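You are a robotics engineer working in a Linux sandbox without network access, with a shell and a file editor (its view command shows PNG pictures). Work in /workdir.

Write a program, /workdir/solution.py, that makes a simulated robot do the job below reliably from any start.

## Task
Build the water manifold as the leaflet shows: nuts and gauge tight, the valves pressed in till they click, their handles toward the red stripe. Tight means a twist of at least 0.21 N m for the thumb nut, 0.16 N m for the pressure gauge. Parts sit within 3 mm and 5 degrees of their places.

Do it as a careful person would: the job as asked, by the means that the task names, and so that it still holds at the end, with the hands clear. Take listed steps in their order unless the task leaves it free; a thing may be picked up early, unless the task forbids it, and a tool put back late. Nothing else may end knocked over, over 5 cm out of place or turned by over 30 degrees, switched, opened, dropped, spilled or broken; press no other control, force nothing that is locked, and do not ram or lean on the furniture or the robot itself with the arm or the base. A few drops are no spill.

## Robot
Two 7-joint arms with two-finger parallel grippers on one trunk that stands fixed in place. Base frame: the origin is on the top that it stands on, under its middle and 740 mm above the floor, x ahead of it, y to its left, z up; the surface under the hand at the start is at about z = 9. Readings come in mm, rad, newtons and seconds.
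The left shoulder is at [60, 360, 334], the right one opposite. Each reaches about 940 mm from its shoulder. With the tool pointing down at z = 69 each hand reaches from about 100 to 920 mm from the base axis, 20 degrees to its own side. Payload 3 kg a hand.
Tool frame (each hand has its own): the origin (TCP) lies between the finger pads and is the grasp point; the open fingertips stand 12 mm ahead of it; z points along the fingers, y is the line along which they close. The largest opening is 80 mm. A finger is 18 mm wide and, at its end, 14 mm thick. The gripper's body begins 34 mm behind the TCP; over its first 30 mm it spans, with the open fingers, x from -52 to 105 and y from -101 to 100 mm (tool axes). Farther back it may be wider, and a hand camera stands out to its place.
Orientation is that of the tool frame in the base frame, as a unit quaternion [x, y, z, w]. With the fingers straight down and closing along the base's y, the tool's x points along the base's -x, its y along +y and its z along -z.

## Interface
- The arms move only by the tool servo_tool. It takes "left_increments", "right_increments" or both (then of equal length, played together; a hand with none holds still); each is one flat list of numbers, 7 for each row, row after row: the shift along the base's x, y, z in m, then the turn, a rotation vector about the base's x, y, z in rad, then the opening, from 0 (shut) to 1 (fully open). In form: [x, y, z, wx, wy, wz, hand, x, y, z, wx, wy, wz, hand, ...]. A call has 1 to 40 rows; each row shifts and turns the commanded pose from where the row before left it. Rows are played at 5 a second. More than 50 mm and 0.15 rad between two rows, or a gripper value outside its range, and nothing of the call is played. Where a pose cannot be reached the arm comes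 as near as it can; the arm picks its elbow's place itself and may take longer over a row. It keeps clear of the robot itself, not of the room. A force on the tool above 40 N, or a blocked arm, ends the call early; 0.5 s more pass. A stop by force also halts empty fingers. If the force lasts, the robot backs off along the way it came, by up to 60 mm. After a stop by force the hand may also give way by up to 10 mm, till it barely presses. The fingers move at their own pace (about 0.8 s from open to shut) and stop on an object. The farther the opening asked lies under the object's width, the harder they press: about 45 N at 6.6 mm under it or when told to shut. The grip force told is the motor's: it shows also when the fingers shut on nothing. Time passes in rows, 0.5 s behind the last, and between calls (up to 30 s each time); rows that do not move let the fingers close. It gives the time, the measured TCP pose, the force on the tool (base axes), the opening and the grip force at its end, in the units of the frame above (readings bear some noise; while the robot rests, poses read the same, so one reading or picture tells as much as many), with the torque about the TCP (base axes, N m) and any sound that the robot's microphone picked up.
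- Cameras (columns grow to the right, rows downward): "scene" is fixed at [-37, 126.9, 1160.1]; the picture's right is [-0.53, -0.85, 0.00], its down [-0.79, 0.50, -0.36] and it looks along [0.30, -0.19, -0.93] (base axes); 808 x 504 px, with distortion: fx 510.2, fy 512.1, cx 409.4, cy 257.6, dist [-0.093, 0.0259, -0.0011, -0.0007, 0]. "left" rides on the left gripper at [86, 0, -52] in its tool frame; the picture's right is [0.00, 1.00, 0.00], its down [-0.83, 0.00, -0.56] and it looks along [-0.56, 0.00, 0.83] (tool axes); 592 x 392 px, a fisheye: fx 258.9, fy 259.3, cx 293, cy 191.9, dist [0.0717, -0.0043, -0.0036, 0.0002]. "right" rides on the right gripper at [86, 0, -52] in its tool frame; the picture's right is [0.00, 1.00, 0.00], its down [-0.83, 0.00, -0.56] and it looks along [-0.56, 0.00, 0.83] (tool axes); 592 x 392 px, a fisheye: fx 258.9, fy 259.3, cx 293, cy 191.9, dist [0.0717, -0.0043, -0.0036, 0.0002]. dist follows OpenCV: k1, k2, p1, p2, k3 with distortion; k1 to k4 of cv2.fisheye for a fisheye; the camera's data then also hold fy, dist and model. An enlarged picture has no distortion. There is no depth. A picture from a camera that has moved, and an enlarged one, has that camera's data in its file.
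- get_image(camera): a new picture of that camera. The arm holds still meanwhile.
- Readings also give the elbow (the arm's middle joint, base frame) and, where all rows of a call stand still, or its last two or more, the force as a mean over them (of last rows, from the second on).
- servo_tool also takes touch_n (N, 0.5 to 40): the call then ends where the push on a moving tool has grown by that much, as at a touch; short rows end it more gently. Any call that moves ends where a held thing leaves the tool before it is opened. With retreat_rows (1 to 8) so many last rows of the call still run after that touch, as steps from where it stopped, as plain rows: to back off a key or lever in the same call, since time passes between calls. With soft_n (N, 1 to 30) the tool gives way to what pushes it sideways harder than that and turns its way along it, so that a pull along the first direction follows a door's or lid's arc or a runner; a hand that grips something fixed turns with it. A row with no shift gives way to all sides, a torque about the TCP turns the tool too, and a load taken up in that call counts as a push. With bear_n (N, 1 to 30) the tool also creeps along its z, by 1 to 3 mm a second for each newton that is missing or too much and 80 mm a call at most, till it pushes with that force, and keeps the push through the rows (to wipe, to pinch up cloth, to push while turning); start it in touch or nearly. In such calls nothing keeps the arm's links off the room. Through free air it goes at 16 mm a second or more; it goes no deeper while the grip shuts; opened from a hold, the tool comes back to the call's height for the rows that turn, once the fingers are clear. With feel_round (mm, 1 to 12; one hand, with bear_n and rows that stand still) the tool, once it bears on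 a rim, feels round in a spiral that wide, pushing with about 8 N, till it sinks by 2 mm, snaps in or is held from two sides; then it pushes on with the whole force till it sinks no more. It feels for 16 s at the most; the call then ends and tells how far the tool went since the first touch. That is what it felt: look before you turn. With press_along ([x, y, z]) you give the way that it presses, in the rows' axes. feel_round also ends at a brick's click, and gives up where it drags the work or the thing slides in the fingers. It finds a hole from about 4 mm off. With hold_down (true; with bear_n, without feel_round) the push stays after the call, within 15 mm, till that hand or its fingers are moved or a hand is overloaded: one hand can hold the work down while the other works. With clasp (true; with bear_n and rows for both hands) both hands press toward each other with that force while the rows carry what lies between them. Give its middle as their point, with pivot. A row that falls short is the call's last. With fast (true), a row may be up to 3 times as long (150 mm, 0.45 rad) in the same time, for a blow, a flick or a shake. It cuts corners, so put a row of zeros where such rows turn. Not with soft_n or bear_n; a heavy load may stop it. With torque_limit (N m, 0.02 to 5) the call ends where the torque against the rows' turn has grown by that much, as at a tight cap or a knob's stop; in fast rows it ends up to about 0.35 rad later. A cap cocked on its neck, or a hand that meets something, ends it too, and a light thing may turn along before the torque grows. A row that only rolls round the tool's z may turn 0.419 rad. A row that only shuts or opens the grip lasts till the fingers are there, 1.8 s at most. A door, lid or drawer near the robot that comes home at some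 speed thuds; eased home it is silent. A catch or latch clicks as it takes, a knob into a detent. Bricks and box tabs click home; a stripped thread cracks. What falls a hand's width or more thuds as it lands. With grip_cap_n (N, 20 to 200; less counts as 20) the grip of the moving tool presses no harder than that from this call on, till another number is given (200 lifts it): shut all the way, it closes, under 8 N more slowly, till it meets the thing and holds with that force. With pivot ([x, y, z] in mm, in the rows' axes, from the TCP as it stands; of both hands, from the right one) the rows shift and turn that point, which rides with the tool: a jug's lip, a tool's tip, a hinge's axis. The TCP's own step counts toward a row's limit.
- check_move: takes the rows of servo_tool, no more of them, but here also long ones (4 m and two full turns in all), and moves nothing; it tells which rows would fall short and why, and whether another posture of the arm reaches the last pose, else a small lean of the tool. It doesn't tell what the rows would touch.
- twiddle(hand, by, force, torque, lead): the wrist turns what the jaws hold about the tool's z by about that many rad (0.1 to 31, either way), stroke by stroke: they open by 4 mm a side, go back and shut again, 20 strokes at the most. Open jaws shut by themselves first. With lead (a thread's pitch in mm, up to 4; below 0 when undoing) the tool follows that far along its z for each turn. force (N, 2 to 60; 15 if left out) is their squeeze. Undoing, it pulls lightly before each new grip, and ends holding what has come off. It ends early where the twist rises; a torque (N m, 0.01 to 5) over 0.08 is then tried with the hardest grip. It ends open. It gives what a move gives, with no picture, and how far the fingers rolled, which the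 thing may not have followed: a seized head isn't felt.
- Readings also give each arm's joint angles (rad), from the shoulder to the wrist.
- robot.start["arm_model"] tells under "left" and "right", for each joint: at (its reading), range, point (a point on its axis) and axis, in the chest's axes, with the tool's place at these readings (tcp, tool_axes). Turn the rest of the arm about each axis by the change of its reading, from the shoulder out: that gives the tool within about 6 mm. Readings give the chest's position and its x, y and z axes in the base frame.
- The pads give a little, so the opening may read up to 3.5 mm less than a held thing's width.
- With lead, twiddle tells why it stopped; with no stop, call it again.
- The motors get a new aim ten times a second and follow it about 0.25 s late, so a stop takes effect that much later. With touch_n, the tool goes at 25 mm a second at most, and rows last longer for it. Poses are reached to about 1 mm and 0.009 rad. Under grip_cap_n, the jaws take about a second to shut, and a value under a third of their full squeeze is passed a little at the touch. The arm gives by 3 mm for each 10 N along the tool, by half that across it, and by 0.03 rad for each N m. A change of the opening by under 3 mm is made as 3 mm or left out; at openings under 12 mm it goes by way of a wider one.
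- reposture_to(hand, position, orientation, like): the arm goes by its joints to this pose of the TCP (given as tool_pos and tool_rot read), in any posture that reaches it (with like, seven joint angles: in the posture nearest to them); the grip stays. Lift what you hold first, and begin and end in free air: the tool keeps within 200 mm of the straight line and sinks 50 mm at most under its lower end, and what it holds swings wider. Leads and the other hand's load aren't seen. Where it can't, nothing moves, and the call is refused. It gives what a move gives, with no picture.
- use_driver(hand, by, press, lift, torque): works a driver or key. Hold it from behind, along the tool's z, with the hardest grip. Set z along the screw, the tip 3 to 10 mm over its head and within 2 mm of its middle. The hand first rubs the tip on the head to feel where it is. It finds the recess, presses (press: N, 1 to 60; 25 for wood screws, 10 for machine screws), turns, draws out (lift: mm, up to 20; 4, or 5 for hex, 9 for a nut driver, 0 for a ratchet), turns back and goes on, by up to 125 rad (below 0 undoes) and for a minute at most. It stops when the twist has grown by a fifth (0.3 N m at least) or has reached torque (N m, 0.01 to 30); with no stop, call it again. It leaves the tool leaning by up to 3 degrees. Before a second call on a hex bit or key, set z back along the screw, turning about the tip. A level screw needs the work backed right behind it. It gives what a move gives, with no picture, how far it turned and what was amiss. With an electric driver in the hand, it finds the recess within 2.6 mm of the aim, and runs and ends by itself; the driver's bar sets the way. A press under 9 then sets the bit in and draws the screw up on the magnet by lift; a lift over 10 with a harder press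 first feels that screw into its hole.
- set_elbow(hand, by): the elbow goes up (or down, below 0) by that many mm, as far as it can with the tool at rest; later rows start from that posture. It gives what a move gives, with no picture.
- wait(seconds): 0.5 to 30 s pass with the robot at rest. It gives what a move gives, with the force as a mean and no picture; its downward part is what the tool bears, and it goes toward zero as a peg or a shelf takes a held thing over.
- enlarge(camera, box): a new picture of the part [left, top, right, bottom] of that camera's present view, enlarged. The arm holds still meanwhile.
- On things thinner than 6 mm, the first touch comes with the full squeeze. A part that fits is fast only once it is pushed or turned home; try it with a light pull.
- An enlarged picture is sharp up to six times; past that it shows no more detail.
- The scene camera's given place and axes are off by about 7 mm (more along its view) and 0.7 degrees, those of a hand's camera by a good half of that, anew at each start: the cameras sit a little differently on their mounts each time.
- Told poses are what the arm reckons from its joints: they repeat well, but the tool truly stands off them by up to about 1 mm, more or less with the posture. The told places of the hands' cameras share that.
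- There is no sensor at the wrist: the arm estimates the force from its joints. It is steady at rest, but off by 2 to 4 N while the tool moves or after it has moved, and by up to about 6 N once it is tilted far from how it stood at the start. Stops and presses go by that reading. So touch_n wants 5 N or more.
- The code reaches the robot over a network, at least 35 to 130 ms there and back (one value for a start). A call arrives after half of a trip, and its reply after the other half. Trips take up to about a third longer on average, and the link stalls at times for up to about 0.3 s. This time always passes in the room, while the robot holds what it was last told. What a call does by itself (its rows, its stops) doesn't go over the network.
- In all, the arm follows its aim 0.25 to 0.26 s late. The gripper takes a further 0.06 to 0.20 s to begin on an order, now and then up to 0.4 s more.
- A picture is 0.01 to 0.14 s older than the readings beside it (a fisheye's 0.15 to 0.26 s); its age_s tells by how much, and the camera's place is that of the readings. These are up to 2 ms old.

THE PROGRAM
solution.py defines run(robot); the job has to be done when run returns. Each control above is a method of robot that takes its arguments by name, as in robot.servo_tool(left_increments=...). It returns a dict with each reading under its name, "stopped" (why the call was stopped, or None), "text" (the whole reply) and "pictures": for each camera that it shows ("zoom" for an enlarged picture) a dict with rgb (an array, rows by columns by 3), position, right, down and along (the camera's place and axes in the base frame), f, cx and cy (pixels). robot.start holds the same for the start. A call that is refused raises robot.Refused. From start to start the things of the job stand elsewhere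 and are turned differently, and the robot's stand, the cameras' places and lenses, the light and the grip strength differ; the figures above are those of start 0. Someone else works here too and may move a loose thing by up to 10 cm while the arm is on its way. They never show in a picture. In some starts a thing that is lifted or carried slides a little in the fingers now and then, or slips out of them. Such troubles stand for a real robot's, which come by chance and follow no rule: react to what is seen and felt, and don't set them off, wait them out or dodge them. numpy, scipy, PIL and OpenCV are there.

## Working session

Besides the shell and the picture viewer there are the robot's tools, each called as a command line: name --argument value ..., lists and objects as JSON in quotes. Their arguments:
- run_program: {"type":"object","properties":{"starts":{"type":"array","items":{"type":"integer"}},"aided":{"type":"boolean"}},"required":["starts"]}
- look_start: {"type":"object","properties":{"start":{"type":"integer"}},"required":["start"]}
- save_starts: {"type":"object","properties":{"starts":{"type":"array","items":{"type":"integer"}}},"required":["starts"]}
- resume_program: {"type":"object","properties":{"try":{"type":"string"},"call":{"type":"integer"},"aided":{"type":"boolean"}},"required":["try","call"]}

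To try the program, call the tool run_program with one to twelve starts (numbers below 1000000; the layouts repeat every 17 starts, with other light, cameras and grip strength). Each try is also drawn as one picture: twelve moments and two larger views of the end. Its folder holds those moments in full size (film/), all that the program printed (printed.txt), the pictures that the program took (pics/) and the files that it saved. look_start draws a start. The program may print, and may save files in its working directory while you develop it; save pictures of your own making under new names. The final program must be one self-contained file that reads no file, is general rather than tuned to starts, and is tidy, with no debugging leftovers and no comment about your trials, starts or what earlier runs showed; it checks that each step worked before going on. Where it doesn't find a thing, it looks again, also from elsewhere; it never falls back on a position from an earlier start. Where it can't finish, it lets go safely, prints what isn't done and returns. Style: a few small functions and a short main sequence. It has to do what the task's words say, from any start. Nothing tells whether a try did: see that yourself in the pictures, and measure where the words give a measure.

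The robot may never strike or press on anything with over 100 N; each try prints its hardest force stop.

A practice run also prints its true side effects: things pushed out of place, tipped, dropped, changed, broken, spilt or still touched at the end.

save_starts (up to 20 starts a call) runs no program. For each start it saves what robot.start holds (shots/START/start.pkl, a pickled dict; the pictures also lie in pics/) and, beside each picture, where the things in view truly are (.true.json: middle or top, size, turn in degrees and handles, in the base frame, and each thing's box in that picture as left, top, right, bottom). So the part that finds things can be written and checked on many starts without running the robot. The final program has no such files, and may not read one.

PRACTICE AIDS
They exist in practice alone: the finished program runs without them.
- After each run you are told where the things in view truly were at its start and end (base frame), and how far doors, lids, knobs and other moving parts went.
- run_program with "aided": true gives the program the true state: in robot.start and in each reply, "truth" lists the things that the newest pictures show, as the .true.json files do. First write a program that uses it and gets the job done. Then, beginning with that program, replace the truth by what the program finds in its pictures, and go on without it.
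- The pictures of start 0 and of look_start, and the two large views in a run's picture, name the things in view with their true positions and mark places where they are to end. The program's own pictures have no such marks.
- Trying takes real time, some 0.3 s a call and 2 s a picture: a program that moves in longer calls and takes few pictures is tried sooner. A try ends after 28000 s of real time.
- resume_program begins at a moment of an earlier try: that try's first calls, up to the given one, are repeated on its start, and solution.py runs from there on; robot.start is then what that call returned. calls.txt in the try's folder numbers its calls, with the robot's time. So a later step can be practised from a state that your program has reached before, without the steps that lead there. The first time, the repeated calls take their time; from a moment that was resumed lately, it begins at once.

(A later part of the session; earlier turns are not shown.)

```bash
cd /workdir && cat src/see.py src/find.py
```

```text
# ---------------------------------------------------------------- recognising things

COLOURS = ["red", "blue", "brass", "pale", "dark", "brown", "bore", "print"]
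SHOWS_AS = {"grey": "pale", "steel": "pale", "chrome": "pale"}
SIGHTS = np.array([(math.cos(2.4 * k) * math.sqrt(1 - z * z), math.sin(2.4 * k) * math.sqrt(1 - z * z), z)
                   for k, z in enumerate(np.linspace(1, -1, 160))])


def covered(view, things):
    """For each colour the pixels where the things show it, or show something that is no part of the job."""
    height, width = view.rgb.shape[:2]
    pixels = np.stack(np.meshgrid(np.arange(1, width + 2, 3), np.arange(1, height + 2, 3)), -1)
    met = first_hit(things, view.T[:3, 3], view.rays(pixels).reshape(-1, 3))[1]
    masks = np.zeros((len(met), len(COLOURS)), np.uint8)
    for solid in set(met) - {None}:
        colour = SHOWS_AS.get(solid.colour, solid.colour)
        masks[met == solid] = [colour in (None, "print", c) or (c == "print" and colour != "wood") for c in COLOURS]
    masks = ndimage.maximum_filter(masks.reshape(*pixels.shape[:2], -1), (3, 3, 1))
    return masks.repeat(3, 0).repeat(3, 1)[:height, :width] > 0


def colour_maps(view):
    """For each colour how much each pixel speaks for it (1) or against it (-1)."""
    red, green, blue = np.moveaxis(np.log(view.soft), 2, 0)
    tones = np.dstack([(red + green + blue) / 3, red - green, green - blue])
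    lit = tones[tones[..., 0] > np.median(tones[..., 0]) - 0.3]
    wood = np.median(lit[lit[:, 2] > np.percentile(lit[:, 2], 97) - 0.13], 0)
    light, redness, yellowness = np.moveaxis(tones - wood, 2, 0)
    is_red, is_blue = (redness - 0.3) / 0.15, (-redness - yellowness - 0.55) / 0.15
    plain = np.minimum((-yellowness - 0.085) / 0.04, np.minimum(-is_red, -is_blue))
    maps = dict(red=is_red, blue=is_blue, brass=(yellowness - 0.2) / 0.1, bore=(-light - 0.6) / 0.2,
                pale=np.minimum(plain, (light + 0.5) / 0.1), dark=np.minimum(plain + 0.5, (-light - 0.25) / 0.1),
                brown=np.minimum((redness - light / 3 - 0.1) / 0.05, -plain), print=np.max([plain, is_red, is_blue], 0))
    in_circle = view.rays(np.stack(np.meshgrid(*map(np.arange, light.shape[::-1])), -1)) @ view.T[:3, 2] > 0.45
    return np.dstack([maps[c] for c in COLOURS]).clip(-1, 1) * in_circle[..., None]


class Looks:
    """How a shape looks from all sides: points on it with their colours, and a rim of points beside it."""

    def __init__(self, shape, step):
        corners = np.vstack([solid.points for solid in shape])
        self.shape, self.centre = shape, (corners.min(0) + corners.max(0)) / 2
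        self.radius = norm(corners - self.centre, axis=1).max()
        main = max(shape, key=lambda solid: solid.hull.volume)
        self.colour, self.heart = SHOWS_AS.get(main.colour, main.colour), main.centre
        self.corners, self.step = corners[ConvexHull(corners).vertices], step

    @functools.cache
    def seen_from(self, k):
        across = unit(np.cross(SIGHTS[k], (0.31, 0.73, 0.61)))
        steps = np.arange(-self.radius - self.step, self.radius + 2 * self.step, self.step)
        grid = self.centre + steps[:, None, None] * across + steps[:, None] * np.cross(SIGHTS[k], across)
        start = grid.reshape(-1, 3) + 2 * self.radius * SIGHTS[k]
        depth, met = first_hit([(self.shape, np.eye(4))], start, np.tile(-SIGHTS[k], (len(start), 1)))
        on = np.isfinite(depth)
        depth = ndimage.minimum_filter(depth.reshape(grid.shape[:2]), 3).ravel().clip(np.where(on, depth, 0))
        rim = np.isfinite(depth) & ~on
        points = np.vstack([start[i] - depth[i, None] * SIGHTS[k] for i in (on, rim)])
        colours = [solid.colour for solid in met[on]] + [self.colour] * rim.sum()
        weights = [0.2 if solid.colour in ("steel", "chrome") else 1 for solid in met[on]] + [-0.7] * rim.sum()
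        return points, np.array([COLOURS.index(SHOWS_AS.get(c, c)) for c in colours]), np.array(weights)

    def match(self, views, poses):
        """For each pose the evidence for it and how much could have been seen, both in whole sights."""
        evidence, seen = np.zeros((2, len(poses)))
        usual = np.abs(self.seen_from(0)[2]).sum()
        for view in views:
            eyes = np.einsum("ni,nij->nj", view.T[:3, 3] - poses[:, :3, 3], poses[:, :3, :3]) - self.centre
            sights, middles = (eyes @ SIGHTS.T).argmax(1), poses[:, :3, :3] @ self.centre + poses[:, :3, 3]
            worth = np.clip((330 + self.radius ** 2 / 200 - norm((middles - view.T[:3, 3])[:, :2], axis=1)) / 120, 0, 1)
            for k in np.unique(sights[worth > 0]):
                (points, colours, weights), i = self.seen_from(int(k)), (sights == k) & (worth > 0)
                pixels = view.project(points @ poses[i, :3, :3].swapaxes(1, 2) + poses[i, None, :3, 3])
                column, row = np.moveaxis(np.rint(pixels).astype(int), 2, 0)
                inside = view.inside(pixels, 0)
                values = view.maps[row * inside, column * inside, colours] * inside
                evidence[i] += values @ weights * worth[i] / usual
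                seen[i] += (values != 0) @ np.abs(weights) * worth[i] / usual
        return evidence, seen

    def share(self, views, T):
        """The evidence for a pose as a share of what could be seen."""
        evidence, seen = self.match(views, T[None])
        return evidence[0] / max(seen[0], 0.5)

    def distinct(self, views, poses, count):
        """The best matching poses that differ from one another."""
        poses, kept = poses[np.argsort(-self.match(views, poses)[0])], []
        marks = np.array([[*solid.centre, 1] for solid in self.shape] + [[*self.corners[0], 1]] * (len(self.shape) == 1)) @ poses.swapaxes(1, 2)
        while len(poses) and len(kept) < count:
            kept.append(poses[0])
            differs = norm(marks - marks[0], axis=2).max(1) > 8
            poses, marks = poses[differs], marks[differs]
        return np.array(kept)

    def moved(self, poses, steps):
        """The poses after shifts (mm) and turns (in 1/50 rad) about the shape's middle."""
        result = np.array(poses)
        result[..., :3, :3] = Rotation.from_rotvec(steps[..., 3:] / 50).as_matrix() @ poses[..., :3, :3]
        result[..., :3, 3] += (poses - result)[..., :3, :3] @ self.centre + steps[..., :3]
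        return result

    def climb(self, views, poses, slack):
        """Improve the match of each pose by small random steps along a few of its own axes."""
        rng, count = np.random.default_rng(0), len(poses)
        spread = np.repeat([8 + self.radius / 6, min(20, 800 / self.radius)], 3)
        for reach in np.geomspace(1, 0.1, 12):
            steps = rng.normal(size=(count, 24, 6)) * spread * reach * (rng.random((count, 24, 6)) < 0.35)
            steps = (steps.reshape(count, 48, 3) @ poses[:, :3, :3].swapaxes(1, 2)).reshape(-1, 6) @ slack.T
            steps[::24] = 0
            trials = self.moved(np.repeat(poses, 24, 0), steps)
            poses = trials[24 * np.arange(count) + self.match(views, trials)[0].reshape(count, 24).argmax(1)]
        return poses

    def fit(self, views, T, others, slack, reaches=(4, 2, 1.2)):
        """The pose near T whose outline fits the edges in the pictures, and the share of the outline that does."""
        def misfits(x):
            return np.concatenate([misfit(view, found, self.moved(T, slack @ x)) for view, found in zip(views, edges)])

        x = np.zeros(6)
        for reach in reaches:
            edges = [find_edges(view, self.shape, self.moved(T, slack @ x), others + view.robot, reach, min(self.step / 3, 3))
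                     for view in views]
            weights = np.concatenate([found[3] for found in edges])
            if len(weights) < 12:
                return T, 0.0
            x = robust_fit(misfits, x, weights, reach)
        return self.moved(T, slack @ x), float(np.mean(weights * (np.abs(misfits(x)) < reaches[-1] / 2)))


def robust_fit(misfits, x, weights, reach):
    """The small x that makes the weighted misfits least, heeding little those that are far off."""
    for _ in range(3):
        heed = np.sqrt(weights / (1 + (misfits(x) * 3 / reach) ** 2))
        x = least_squares(lambda x: np.concatenate([misfits(x) * heed, 0.1 * x]), x, method="lm", max_nfev=8 * len(x)).x
    return x


def slack_along(T, shares):
    """How freely (0 to 1) a pose may shift along and turn about the axes of T."""
    return np.kron(np.eye(2), T[:3, :3]) * shares


FREE, LEVEL = np.eye(6), np.diag([1, 1, .004, .002, .002, 1])


# ---------------------------------------------------------------- finding things


def mask_known(views, things):
    """Let the pictures speak only of what the things do not explain."""
    for view in views:
        view.maps = colour_maps(view) * ~covered(view, things + view.robot)


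def rest_poses(kind, places):
    """The ways a part can lie with its main piece over each of the places."""
    poses = []
    for up in kind.ups:
        tilt = pose(turn=Rotation.align_vectors([Z], [up])[0].as_matrix())
        middle, lowest = apply(tilt, kind.heart), apply(tilt, kind.corners)[:, 2].min()
        poses += [spin(Z, k * np.pi / 12) @ shift(-middle[0], -middle[1], -lowest) @ tilt for k in range(24)]
    return (np.array([pose(place) for place in places])[:, None] @ poses).reshape(-1, 4, 4)


def best_poses(looks, views, poses, slack):
    """The three best matches that differ, from the given beginnings."""
    return looks.distinct(views, looks.climb(views, looks.distinct(views, poses, 14), slack), 3)


def grid(middle, reach, step):
    xs, ys = (np.arange(-r, r + 1, step) for r in reach)
    return np.stack(np.broadcast_arrays(xs[:, None], ys, 0), -1) + np.multiply(middle, (1, 1, 0))


def find_fixture(looks, views, middle, reach):
    """The pose of something large that stands about square to the robot."""
    poses = np.array([pose(place, Z * angle) for place in grid(middle, reach, 20).reshape(-1, 3)
                      for angle in np.radians(np.arange(-30, 31, 10))])
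    T = best_poses(looks, views, poses, LEVEL)[0]
    return T if looks.share(views, T) > 0.2 else None


def likely_places(colour, views, middle, reach):
    """Places about which the pictures show most of a colour."""
    points = grid(middle, reach, 4)
    votes = np.zeros(points.shape[:2])
    for height in (14, 32, 60):
        total, weight = np.zeros((2, *points.shape[:2]))
        for view in views:
            pixels = view.project(points + Z * height)
            value = view.sample(view.maps[..., COLOURS.index(colour)].copy(), pixels) * view.inside(pixels)
            nearness = (300 / norm(points - view.T[:3, 3], axis=2)) ** 4
            total, weight = total + value * nearness, weight + (value != 0) * nearness
        shown = ndimage.gaussian_filter(np.maximum(total / (weight + 0.03), 0), 3.3)
        votes = np.maximum(votes, shown - 0.7 * ndimage.gaussian_filter(shown, 10) - height / 1000)
    peaks = (votes == ndimage.maximum_filter(votes, 7)) & (votes > 0.08)
    return points[peaks][np.argsort(-votes[peaks])]


def search(kind, views, others, places, *known):
    """The pose of the part of a kind that matches best about one of the places, or None."""
    def judged(T, slack):
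        near = sorted(views, key=lambda view: -kind.match([view], T[None])[0][0])[:3]
        T, quality = kind.fit(near, T, others, slack, (5, 3, 2))
        unlikely = 0.2 * (slack is FREE) + max(0, abs(gaps(kind.shape, T, others)[0]) - 3) / 25
        return kind.share(views, T) + quality - unlikely, T

    floors = [(solids[:1], T) for solids, T in others if solids is TABLE or solids is BLOCK or solids is PLATE]
    places = places * [1, 1, 0] + 300 * Z
    places[:, 2] -= first_hit(floors, places, np.tile(-Z, (len(places), 1)))[0]
    poses = best_poses(kind, views, np.array([*rest_poses(kind, places), *known]), LEVEL)
    found = [judged(T, LEVEL) for T in poses]
    if max(score for score, _ in found) < 1.3:
        turns = [pose(turn=R) @ pose(-kind.heart) for R in Rotation.random(500, random_state=2).as_matrix()]
        middles = np.array([pose(apply(poses[0], kind.heart) * [1, 1, 0] + Z * height) for height in (20, 35, 50, 75)])
        found += [judged(T, FREE) for T in best_poses(kind, views, (middles[:, None] @ turns).reshape(-1, 4, 4), FREE)]
    score, T = max(found, key=lambda pair: pair[0])
    note("search", kind.name, apply(T, kind.centre), T[2, :3], "score %.2f" % score, err(None, kind, T))
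    return T if score > 0.68 else None


def find_plate(cell):
    looks = Looks(PLATE, 14)
    for arm, place in zip([*cell.arms, cell.arms[0]], [(340, 40, 0), (340, -200, 0), (340, 300, 0)]):
        view = cell.look(go_look(cell, [arm], place, 420, (0.1,)))
        mask_known([view], cell.fixtures)
        if (T := find_fixture(looks, [view], (330, 30, 0), (140, 440))) is not None:
            cell.plate = Part(Looks(PLATE, 6), looks.fit([view], T, [], LEVEL, (10, 6, 4))[0])
            cell.fixtures += [(PLATE, cell.plate.T), (WALLS, cell.plate.T)]
            cell.unseen.pop()
            return
    raise Trouble("the mounting plate is not to be seen")


def calibrate(cell, arm):
    """Learn from pictures of the plate how the hand's camera sits on its mount, and where the plate is."""
    plate, views = cell.plate, []
    for y, distance, lean in ((0, 330, 0.0), (-70, 240, 0.45), (70, 250, 0.5), (-30, 260, 0.25)):
        def unlike_before(tools, ways):
            return 8 * (1 - ways[:, 2]) + sum(2 * np.maximum(0, tools[:, :3, 0] @ view.tool[:3, 0])
                                              + 2 * ways @ unit(view.T[:3, 3] - plate.T[:3, 3]) for view in views)

        with contextlib.suppress(Trouble):
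            go_look(cell, [arm], apply(plate.T, (0, y, 30)), distance, (lean, lean + 0.3, lean + 0.55), unlike_before)
            views.append(cell.look(arm, apply(plate.T, list(itertools.product((-92, 92), (-150, 150), (18, 60))))))
    if len(views) < 2:
        raise Trouble(f"the {arm.name} camera cannot be brought to the plate")

    def state(x):
        return pose(x[:3] / 3, x[3:6] / 1500), plate.kind.moved(plate.T, LEVEL @ x[6:])

    def misfits(x):
        mount, T = state(x)
        return np.concatenate([misfit(view, found, T, view.told @ mount) for view, found in zip(views, edges)])

    x = np.zeros(12)
    for reach in (12, 7, 4, 2, 1.2):
        edges = [find_edges(view, PLATE, state(x)[1], view.robot, reach, 3) for view in views]
        x = robust_fit(misfits, x, np.concatenate([found[3] for found in edges]), reach)
        for view in views:
            view.T = view.told @ state(x)[0]
    note("calib", arm.name, len(views), x[:3] / 3, np.degrees(x[3:6] / 1500), state(x)[1][:3, 3], np.median(np.abs(misfits(x))))
    arm.mount, plate.T[:] = state(x)


def overview(cell, offset=(0, 0)):
    """Pictures of the whole bench."""
    views = []
    for x, y in ((-110, -450), (170, -450), (170, -150), (-110, -150), (-110, 150), (170, 150), (170, 450), (-110, 450)):
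        with contextlib.suppress(Trouble):
            place = apply(cell.plate.T, (x + offset[0], y + offset[1], 0))
            views.append(cell.look(go_look(cell, cell.arms, place, 380, (0.0, 0.3, 0.55), lambda _, ways: 18 * (1 - ways[:, 2]))))
    return views


def find_parts(cell, views, middle, reach):
    """Seek the parts whose place is not known."""
    mask_known(views, cell.things())
    for part in cell.parts:
        if part.T is None and len(places := likely_places(part.kind.colour, views, middle, reach)[:24]):
            part.T = search(part.kind, views, cell.things(), places)
            for view in views if part.T is not None else []:
                view.maps *= ~covered(view, [(part.kind.shape, part.T)])


def survey(cell):
    """Find the plate, what stands about it, and the parts."""
    find_plate(cell)
    for arm in cell.arms:
        calibrate(cell, arm)
    views = overview(cell)
    mask_known(views, cell.things())
    for shape, step, place, reach in ((BLOCK, 14, (60, -340, 0), (80, 80)), (LEAFLET, 24, (260, 0, 0), (100, 160))):
        looks = Looks(shape, step)
        if (T := find_fixture(looks, views, apply(cell.plate.T, place), reach)) is None:
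            raise Trouble("the parts' block or the leaflet is not to be seen")
        cell.fixtures.append((shape, looks.fit(views, T, cell.things(), LEVEL, (10, 5, 3))[0]))
        note("fixture", (inv(cell.plate.T) @ cell.fixtures[-1][1])[:3, 3], np.degrees(rotvec(cell.fixtures[-1][1])))
    cell.unseen.clear()
    cell.parts = [Part(kinds()[name]) for name, count in COUNTS.items() for _ in range(count)]
    find_parts(cell, views, apply(cell.plate.T, (40, 0, 0)), (340, 720))


COUNTS = {"red bar": 1, "blue bar": 1, "red valve": 3, "blue valve": 3, "strap": 2, "gauge": 1, "nut": 2}
```

```bash
cd /workdir && cat src/kin.py src/arm.py src/move.py
```

```text
# ---------------------------------------------------------------- kinematics


class Chain:
    """The joints of one arm."""

    def __init__(self, model, chest):
        self.at, self.axis = np.array(model["at"]), unit(np.array(model["axis"]) @ chest[:3, :3].T)
        self.point = apply(chest, model["point"])
        self.low, self.high = (np.array(model["range"]) + (0.03, -0.03)).T
        self.tool = chest @ pose(model["tcp"], Rotation.from_matrix(np.array(model["tool_axes"]).T).as_matrix())
        self.rest = np.array([0, 0, 0, 2.1, 0, 1.0, (self.low[6] + self.high[6]) / 2])
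        self.refused = []

    def forward(self, q):
        """Tool poses, joint places and joint axes for rows of joint angles."""
        T = np.tile(np.eye(4), (len(q), 1, 1))
        points, axes = [], []
        for axis, point, angle in zip(self.axis, self.point, (q - self.at).T):
            points.append(T[:, :3, :3] @ point + T[:, :3, 3])
            axes.append(T[:, :3, :3] @ axis)
            step = np.tile(np.eye(4), (len(q), 1, 1))
            step[:, :3, :3] = Rotation.from_rotvec(angle[:, None] * axis).as_matrix()
            step[:, :3, 3] = point - step[:, :3, :3] @ point
            T = T @ step
        return T @ self.tool, np.stack(points, 1), np.stack(axes, 1)

    def follow(self, goals, q, rounds=40):
        """Joint angles near q that reach the goals, and whether they do."""
        q = np.clip(q, self.low, self.high)
        for k in range(rounds + 1):
            T, points, axes = self.forward(q)
            turn = Rotation.from_matrix(goals[:, :3, :3] @ T[:, :3, :3].swapaxes(1, 2)).as_rotvec()
            error = np.hstack([(goals - T)[:, :3, 3] / 400, turn])
            if k == rounds:
                return q, np.abs(error).max(1) < 0.003
            J = np.concatenate([np.cross(axes, T[:, None, :3, 3] - points) / 400, axes], 2).swapaxes(1, 2)
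            room = np.clip(np.stack([q - self.low, self.high - q]) + 0.08, 0, 0.6)
            ease = (k < rounds - 8) * np.clip(
                (self.rest - q) * [.02, 0, .15, 0, .05, 0, .02] + 0.03 * (1 / room[0] - 1 / room[1]), -0.3, 0.3)
            wanted = error[..., None] - J @ ease[..., None]
            move = ease + (J.swapaxes(1, 2) @ np.linalg.solve(J @ J.swapaxes(1, 2) + 1e-3 * np.eye(6), wanted))[..., 0]
            q = np.clip(q + move / np.maximum(1, np.abs(move).max(1, keepdims=True) / 0.4), self.low, self.high)

    def strain(self, q):
        """How awkward a posture is: far from rest, near a limit or nearly stretched."""
        room = np.minimum(q - self.low, self.high - q)
        return ((q - self.rest) ** 2 @ [.1, .1, .3, .1, .15, .1, .05] + (np.maximum(0.3 - room, 0) ** 2).sum(-1) * 25
                + np.maximum(1.0 - q[..., 3], 0) ** 2 * 20)

    def barred(self, q):
        """Whether the arm cannot swing to a posture: it folds the wrist onto the shoulder, or it was refused."""
        return np.any([q[..., 3] + 0.2 * np.abs(np.sin(q[..., 2])) > 3.0,
                       *(np.abs(q - refused)[..., :4].max(-1) < 0.1 for refused in self.refused)], 0)

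    def postures(self, goals):
        """For each goal the postures that reach it, at many rolls of the last joint (nan: none)."""
        (tool,), (points,), (axes,) = self.forward(np.zeros((1, 7)))
        signs, roll = axes.sum(1).round(), np.linspace(self.low[6], self.high[6], 48)
        unroll = np.array([tool[:3, :3] @ apply(spin(-axes[6], angle), np.eye(3)).T for angle in roll])
        R = goals[:, None, :3, :3] @ unroll
        wrist = goals[:, None, :3, 3] + R @ (points[5] - points[6]) + (goals[:, None, :3, :3] @ ((points[6] - tool[:3, 3]) @ tool[:3, :3]))
        x, y, z = np.einsum("nkij,nki->jnk", R, points[1] - wrist)
        upper, lower = (points[[1, 5]] - points[3]) @ [1, 0, 1j]
        with np.errstate(invalid="ignore"):
            elbow = np.angle(lower / upper) % (2 * np.pi) - np.arccos(
                (abs(upper) ** 2 + abs(lower) ** 2 - x * x - y * y - z * z) / abs(2 * upper * lower))
            back = upper * np.exp(1j * elbow) - lower
            across = np.sqrt(back.real ** 2 - y * y) * np.array([1, -1])[:, None, None]
        twist, tip = np.angle(back.real * (across - 1j * y)), np.angle((x + 1j * z) * (across - 1j * back.imag) / 1j) + np.pi / 2
        forearm = np.nan_to_num(np.stack(np.broadcast_arrays(elbow, twist, tip), -1))
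        R = R @ Rotation.from_euler("YZY", forearm.reshape(-1, 3)).inv().as_matrix().reshape(*twist.shape, 3, 3)
        q = [np.stack(np.broadcast_arrays(np.arctan2(s * R[..., 1, 2], s * R[..., 0, 2]), s * np.arccos(R[..., 2, 2].clip(-1, 1)),
                                          np.arctan2(s * R[..., 2, 1], -s * R[..., 2, 0]), elbow, twist, tip, roll * signs[6]), -1)
             for s in (1, -1)]
        return np.concatenate(np.concatenate(q), 1) * signs

    def solve(self, goals):
        """The easiest posture for each goal and its strain (inf: out of reach)."""
        goals = np.array(goals).reshape(-1, 4, 4)
        q = self.postures(goals)
        strain = np.where(((q >= self.low) & (q <= self.high)).all(2) & ~self.barred(q), self.strain(q), np.inf)
        q, strain = np.nan_to_num(q[np.arange(len(q)), strain.argmin(1)]), strain.min(1)
        eased, reached = self.follow(goals, q, 16)
        better = reached & ~self.barred(eased) & (self.strain(eased) < strain)
        return np.where(better[:, None], eased, q), np.where(better, self.strain(eased), strain)

    def links(self, q):
        """Centres of balls that enclose the arm: two at the shoulder, three to the elbow, four to the wrist, one past it."""
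        T, points, axes = self.forward(q)
        shoulder, elbow, wrist = points[:, 1], points[:, 3], points[:, 5]
        return np.stack([shoulder + k * axes[:, 1] for k in (-60, 60)] + [shoulder + (elbow - shoulder) * k for k in (.3, .65, 1)]
                        + [elbow + (wrist - elbow) * k for k in (.25, .5, .75, 1)] + [T[:, :3, 3] - 205 * T[:, :3, 2]], 1)

    def tools(self, q):
        return self.forward(q)[0]


# ---------------------------------------------------------------- the arms

LINK_RADIUS, ARMS_APART, BERTH, SWAY = 68, 200, 25, 0.25
BALL = [Solid(None, LINK_RADIUS * 1.12 * unit(np.array(list(itertools.product((-1, 0, 1), repeat=3)))))]


class Trouble(Exception):
    """A step did not work."""


class Arm:
    """One arm with its gripper and its camera."""

    def __init__(self, robot, readings, name):
        self.robot, self.readings, self.name = robot, readings, name
        chest = pose(readings["chest position"], np.array(readings["chest axes"]).T)
        self.chain = Chain(readings["arm_model"][name], chest)
        self.foot = (FOOT, shift(*self.chain.point[0, :2]))
        self.lens = View(readings["pictures"][name])
        self.camera = inv(self.T) @ self.lens.told
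        self.mount = np.eye(4)
        self.opening = self.gap
        self.load, self.hold, self.width = None, None, 0

    def read(self, what):
        return np.array(self.readings[f"{self.name}_{what}"], float)

    @property
    def T(self):
        return pose(self.read("tool_pos"), Rotation.from_quat(self.read("tool_rot")).as_matrix())

    @property
    def q(self):
        return self.read("joint angles")

    @property
    def gap(self):
        return float(self.read("finger_gap"))

    def shape(self, sway=0.0):
        """The hand and what it holds, which may tip by so much between the fingers, in the tool frame."""
        load = [Solid(None, np.vstack([apply(spin(Y, tip) @ inv(self.hold), self.load.kind.corners) for tip in (-sway, 0, sway)]))
                ] if self.load else []
        return hand_shape(round(self.gap)) + load

    def body(self, q):
        """The whole arm in a posture, as things."""
        return [(self.shape(), self.chain.tools(q[None])[0])] + [(BALL, pose(p)) for p in self.chain.links(q[None])[0]]

    def call(self, control, **arguments):
        try:
            reply = getattr(self.robot, control)(**arguments)
        except self.robot.Refused as refusal:
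            raise Trouble(f"{control} was refused: {refusal}") from None
        self.readings.update(reply)
        return reply

    def play(self, step, turn, count, **guards):
        row = [*np.divide(step, 1000), *turn, min(self.opening / 80, 1)]
        return self.call("servo_tool", **{f"{self.name}_increments": [float(v) for v in row] * count}, **guards)

    def rest(self, seconds=0.5):
        return self.call("wait", seconds=seconds)

    def grip(self, opening):
        self.opening = opening
        return self.play((0, 0, 0), (0, 0, 0), 3)

    def slide(self, goal, pace=5.0, **guards):
        """Move the tool straight to a pose, pace mm a row; the reply tells of a stop."""
        step, turn = (goal - self.T)[:3, 3], rotvec(goal @ inv(self.T))
        count = int(min(40, max(norm(step) / pace, norm(turn) * 100 / pace) + 1))
        return self.play(step / count, turn / count, count, **guards)

    def swing(self, q):
        """Move by the joints to the posture q."""
        goal = self.chain.tools(q[None])[0]
        try:
            reply = self.call("reposture_to", hand=self.name, position=goal[:3, 3].tolist(), like=q.tolist(),
                              orientation=Rotation.from_matrix(goal[:3, :3]).as_quat().tolist())
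        except Trouble:
            self.chain.refused = [q, *self.chain.refused[:9]]
            raise
        if reply["stopped"] or apart(self.T, goal)[0] > 8:
            raise Trouble(f"the {self.name} arm stopped on its way: {reply['stopped']}")

    def picture(self, points=None):
        """A picture from the hand, enlarged on the points if some are given."""
        if points is None:
            return View(self.call("get_image", camera=self.name)["pictures"][self.name], self.mount)
        pixels = self.lens.project(points, self.T @ self.camera @ self.mount)
        size = np.array(self.lens.rgb.shape[1::-1])
        middle = np.clip((pixels.min(0) + pixels.max(0)) / 2, 30, size - 30)
        half = np.clip(np.ptp(pixels, axis=0) / 2 + 12, 45, 170)
        frame = np.concatenate([np.maximum(middle - half, 0), np.minimum(middle + half, size)])
        return View(self.call("enlarge", camera=self.name, box=[int(v) for v in frame])["pictures"]["zoom"], self.mount)


# ---------------------------------------------------------------- free moves

DOWN = spin(Y, np.pi)


class Cell:
    """The arms and what is known of the room."""

    def __init__(self, robot):
        readings = dict(robot.start)
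        self.arms = [Arm(robot, readings, name) for name in ("left", "right")]
        self.fixtures = [(TABLE, np.eye(4)), (POLE, np.eye(4))]
        self.unseen = [([box(None, (100, 900), (-900, 1100), (0, 130)), box(None, (560, 900), (-900, 1100), (0, 255))],
                        np.eye(4)), (WALLS, shift(280, min(290, self.arms[1].T[1, 3] + 670)))]
        self.parts = []
        self.plate = None
        self.rng = np.random.default_rng(0)

    def other(self, arm):
        return self.arms[arm is self.arms[0]]

    def things(self, without=None):
        """All that stands still."""
        held = [arm.load for arm in self.arms]
        return (self.fixtures + [arm.foot for arm in self.arms]
                + [(p.kind.shape, p.T) for p in self.parts if p.T is not None and p not in [without, *held]])

    def look(self, arm, points=None):
        """A picture from a hand that knows where the robot itself is in it."""
        view = arm.picture(points)
        view.arm, view.tool, other = arm, view.told @ inv(arm.camera), self.other(arm)
        view.robot = ([(hand_shape(round(arm.gap))[:3], view.tool), (hand_shape(round(other.gap)), other.T)]
                      + arm.body(arm.q)[1:8] + other.body(other.q)[1:])
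        return view

    def room(self, arm, q, shape=None, without=None):
        """How much room the hand, its load and the links have in each posture, wherever the other arm is."""
        other, shape, things = self.other(arm), shape or arm.shape(SWAY), self.things(without) + self.unseen
        tools, links = arm.chain.tools(q), arm.chain.links(q)
        own = [(BALL, pose(arm.chain.point[1]))] + [(BALL, shifts(links[:, k])) for k in (2, 3, 4, 5)]
        return np.min([gaps(shape, tools, things + own, 100),
                       gaps(shape, tools, [other.foot, (BALL, pose(other.chain.point[1]))], 100) - 12,
                       norm(links[:, :9] - other.chain.point[1], axis=2).min(1) - ARMS_APART,
                       links_room(links[:, 2:], [thing for thing in things if thing is not arm.foot])], 0)

    def between(self, arm, q, theirs):
        """The room between an arm in each posture and the other arm in the posture theirs."""
        hand, *balls = self.other(arm).body(theirs)
        shape, tools, links = arm.shape(), arm.chain.tools(q), arm.chain.links(q)
        return np.min([gaps(shape, tools, [hand], 100), gaps(shape, tools, balls, 100) - 12, links_room(links, [hand]) - 12,
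                       *(norm(links[:, :9] - T[:3, 3], axis=2).min(1) - ARMS_APART for _, T in balls[:9])], 0)

    def room_now(self, arm, q):
        return np.minimum(self.room(arm, q), self.between(arm, q, self.other(arm).q))


def links_room(links, things):
    return np.min([solid.height(apply(inv(T), links)).max(2).min(1) for solids, T in things for solid in solids], 0) - LINK_RADIUS


def grow_way(cell, arm, ends, free):
    """Postures in short free steps from one end to the other: two trees grow toward each other till they meet."""
    trees, stride = [[[end]] for end in ends], np.array([.05, .05, .05, .05, .1, .1, .12])
    for turn in range(80):
        mine, theirs = trees[turn % 2], trees[1 - turn % 2]
        tips, others = np.array([way[-1] for way in mine]), np.array([way[-1] for way in theirs])
        closest = np.argsort(norm((others[:, None] - tips) / stride, axis=2).min(1))[:3]
        aims = ends[0] + cell.rng.random((24, 1)) * (ends[1] - ends[0]) + cell.rng.normal(size=(24, 7)) * (0.4 + turn / 60)
        aims = np.vstack([others[closest], others[-4:], aims.clip(arm.chain.low, arm.chain.high)])
        nearest = norm((aims[:, None] - tips) / stride, axis=2).argmin(1)
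        shares = np.arange(1, 13)[:, None] / np.abs((aims - tips[nearest]) / stride).max(1).clip(1)
        lines = tips[nearest] + shares.clip(0, 1)[..., None] * (aims - tips[nearest])
        for k, count in enumerate(free(lines.reshape(-1, 7)).reshape(12, -1).cumprod(0).sum(0)):
            if count and k < len(closest) and shares[count - 1, k] >= 1:
                return (mine[nearest[k]] + theirs[closest[k]][::-1])[::1 - 2 * (turn % 2)]
            if count:
                mine.append(mine[nearest[k]] + [lines[count - 1, k]])
    raise Trouble(f"the {arm.name} arm has no free way")


def swing_to(cell, arm, goal):
    """Bring an arm to a posture by straight moves of its joints that touch nothing."""
    def free(q):
        away = np.abs(q[:, None] - ends)[..., :4].max(2)
        return ((cell.room_now(arm, q) > (rooms - 3 + 50 * away).min(1).clip(None, BERTH))
                & (arm.chain.tools(q)[:, 2, 3] > lowest - 20) & ~(arm.chain.barred(q) & (away[:, 0] > 0.25)))

    def straight(a, b):
        q = np.linspace(a, b, int(np.abs(b - a).max() / 0.04) + 3)
        places = arm.chain.tools(q)[:, :3, 3]
        return (places[:, 2].min() > places[[0, -1], 2].min() - 35
                and norm(places - np.linspace(*places[[0, -1]], len(q)), axis=1).max() < 170 and free(q).all())

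    ends = np.array([arm.q, goal])
    rooms, lowest = cell.room_now(arm, ends), arm.chain.tools(ends)[:, 2, 3].min()
    if rooms[1] < 1 or arm.chain.barred(goal):
        raise Trouble(f"the {arm.name} arm has no room there")
    way = list(ends) if straight(*ends) else grow_way(cell, arm, ends, free)
    while len(way) > 1:
        way = way[next((k for k in range(len(way) - 1, 1, -1) if straight(way[0], way[k])), 1):]
        arm.swing(way[0])


def first_that_works(action, options):
    """Carry out the action with the first of the options with which it works; that option."""
    for option in options:
        with contextlib.suppress(Trouble):
            action(*option)
            return option
    raise Trouble("no way was found")


def park(cell, arm, theirs):
    """Fold an arm up, out of the way of the postures that the other is going to pass."""
    q = np.array([[a, lean, 0, bend, 0, np.pi - lean - bend, roll] for a in np.radians(np.arange(-90, 91, 10))
                  for lean, bend in ((-0.5, 2.4), (-0.9, 2.4), (-0.8, 2.0)) for roll in (-1.5, 0)])
    q = q[cell.room_now(arm, q) > 10]
    rooms = np.array([cell.between(arm, q, posture) for posture in theirs])
    cost = np.abs(q - arm.q).sum(1) + 100 / rooms.clip(10).min(0) + 300 / rooms[-1].clip(1)
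    first_that_works(swing_to, [(cell, arm, posture) for posture in q[np.argsort(cost)[:4]]])


def travel(cell, arm, q):
    """Bring an arm to a posture through free air; the other arm makes way."""
    other, swept = cell.other(arm), np.linspace(arm.q, q, 6)[1:]
    if (cell.between(arm, swept, other.q) < [35, 35, 35, 35, 70]).any():
        with contextlib.suppress(Trouble):
            park(cell, other, swept)
    swing_to(cell, arm, q)


def viewpoints(cell, arm, target, distance, leans):
    """Tool poses and postures that look at a point, the direction of each look, and its cost."""
    sight = apply(arm.camera, [0, -0.12 * distance, distance])
    tools = np.array([pose(target) @ spin(Z, yaw) @ spin(Y, 0.48 - lean) @ DOWN @ pose(-sight)
                      for lean in leans for yaw in np.radians(np.arange(0, 360, 30) + cell.rng.uniform(0, 30))])
    q, strain = arm.chain.solve(tools)
    ways = unit((tools @ arm.camera)[:, :3, 3] - target)
    hidden = first_hit(cell.things(), target + 50 * ways, ways)[0] < distance
    cost = strain + 0.3 * np.abs(q - arm.q).max(1) + 10 * hidden + np.where(cell.room(arm, q) < BERTH, np.inf, 0)
    return tools, q, ways, cost


def go_look(cell, arms, target, distance, leans, extra=lambda tools, ways: 0):
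    """Bring the best placed of the arms to where its camera looks at a point; that arm."""
    options = []
    for arm, farther in itertools.product(arms, (0, 130)):
        tools, q, ways, cost = viewpoints(cell, arm, np.array(target, float), distance + farther, leans)
        options += zip(cost + extra(tools, ways) + farther / 20, itertools.repeat(arm), q)
    options.sort(key=lambda option: option[0])
    _, arm, _ = first_that_works(travel, [(cell, arm, q) for cost, arm, q in options[:8] if cost < 40])
    arm.rest()
    return arm
```

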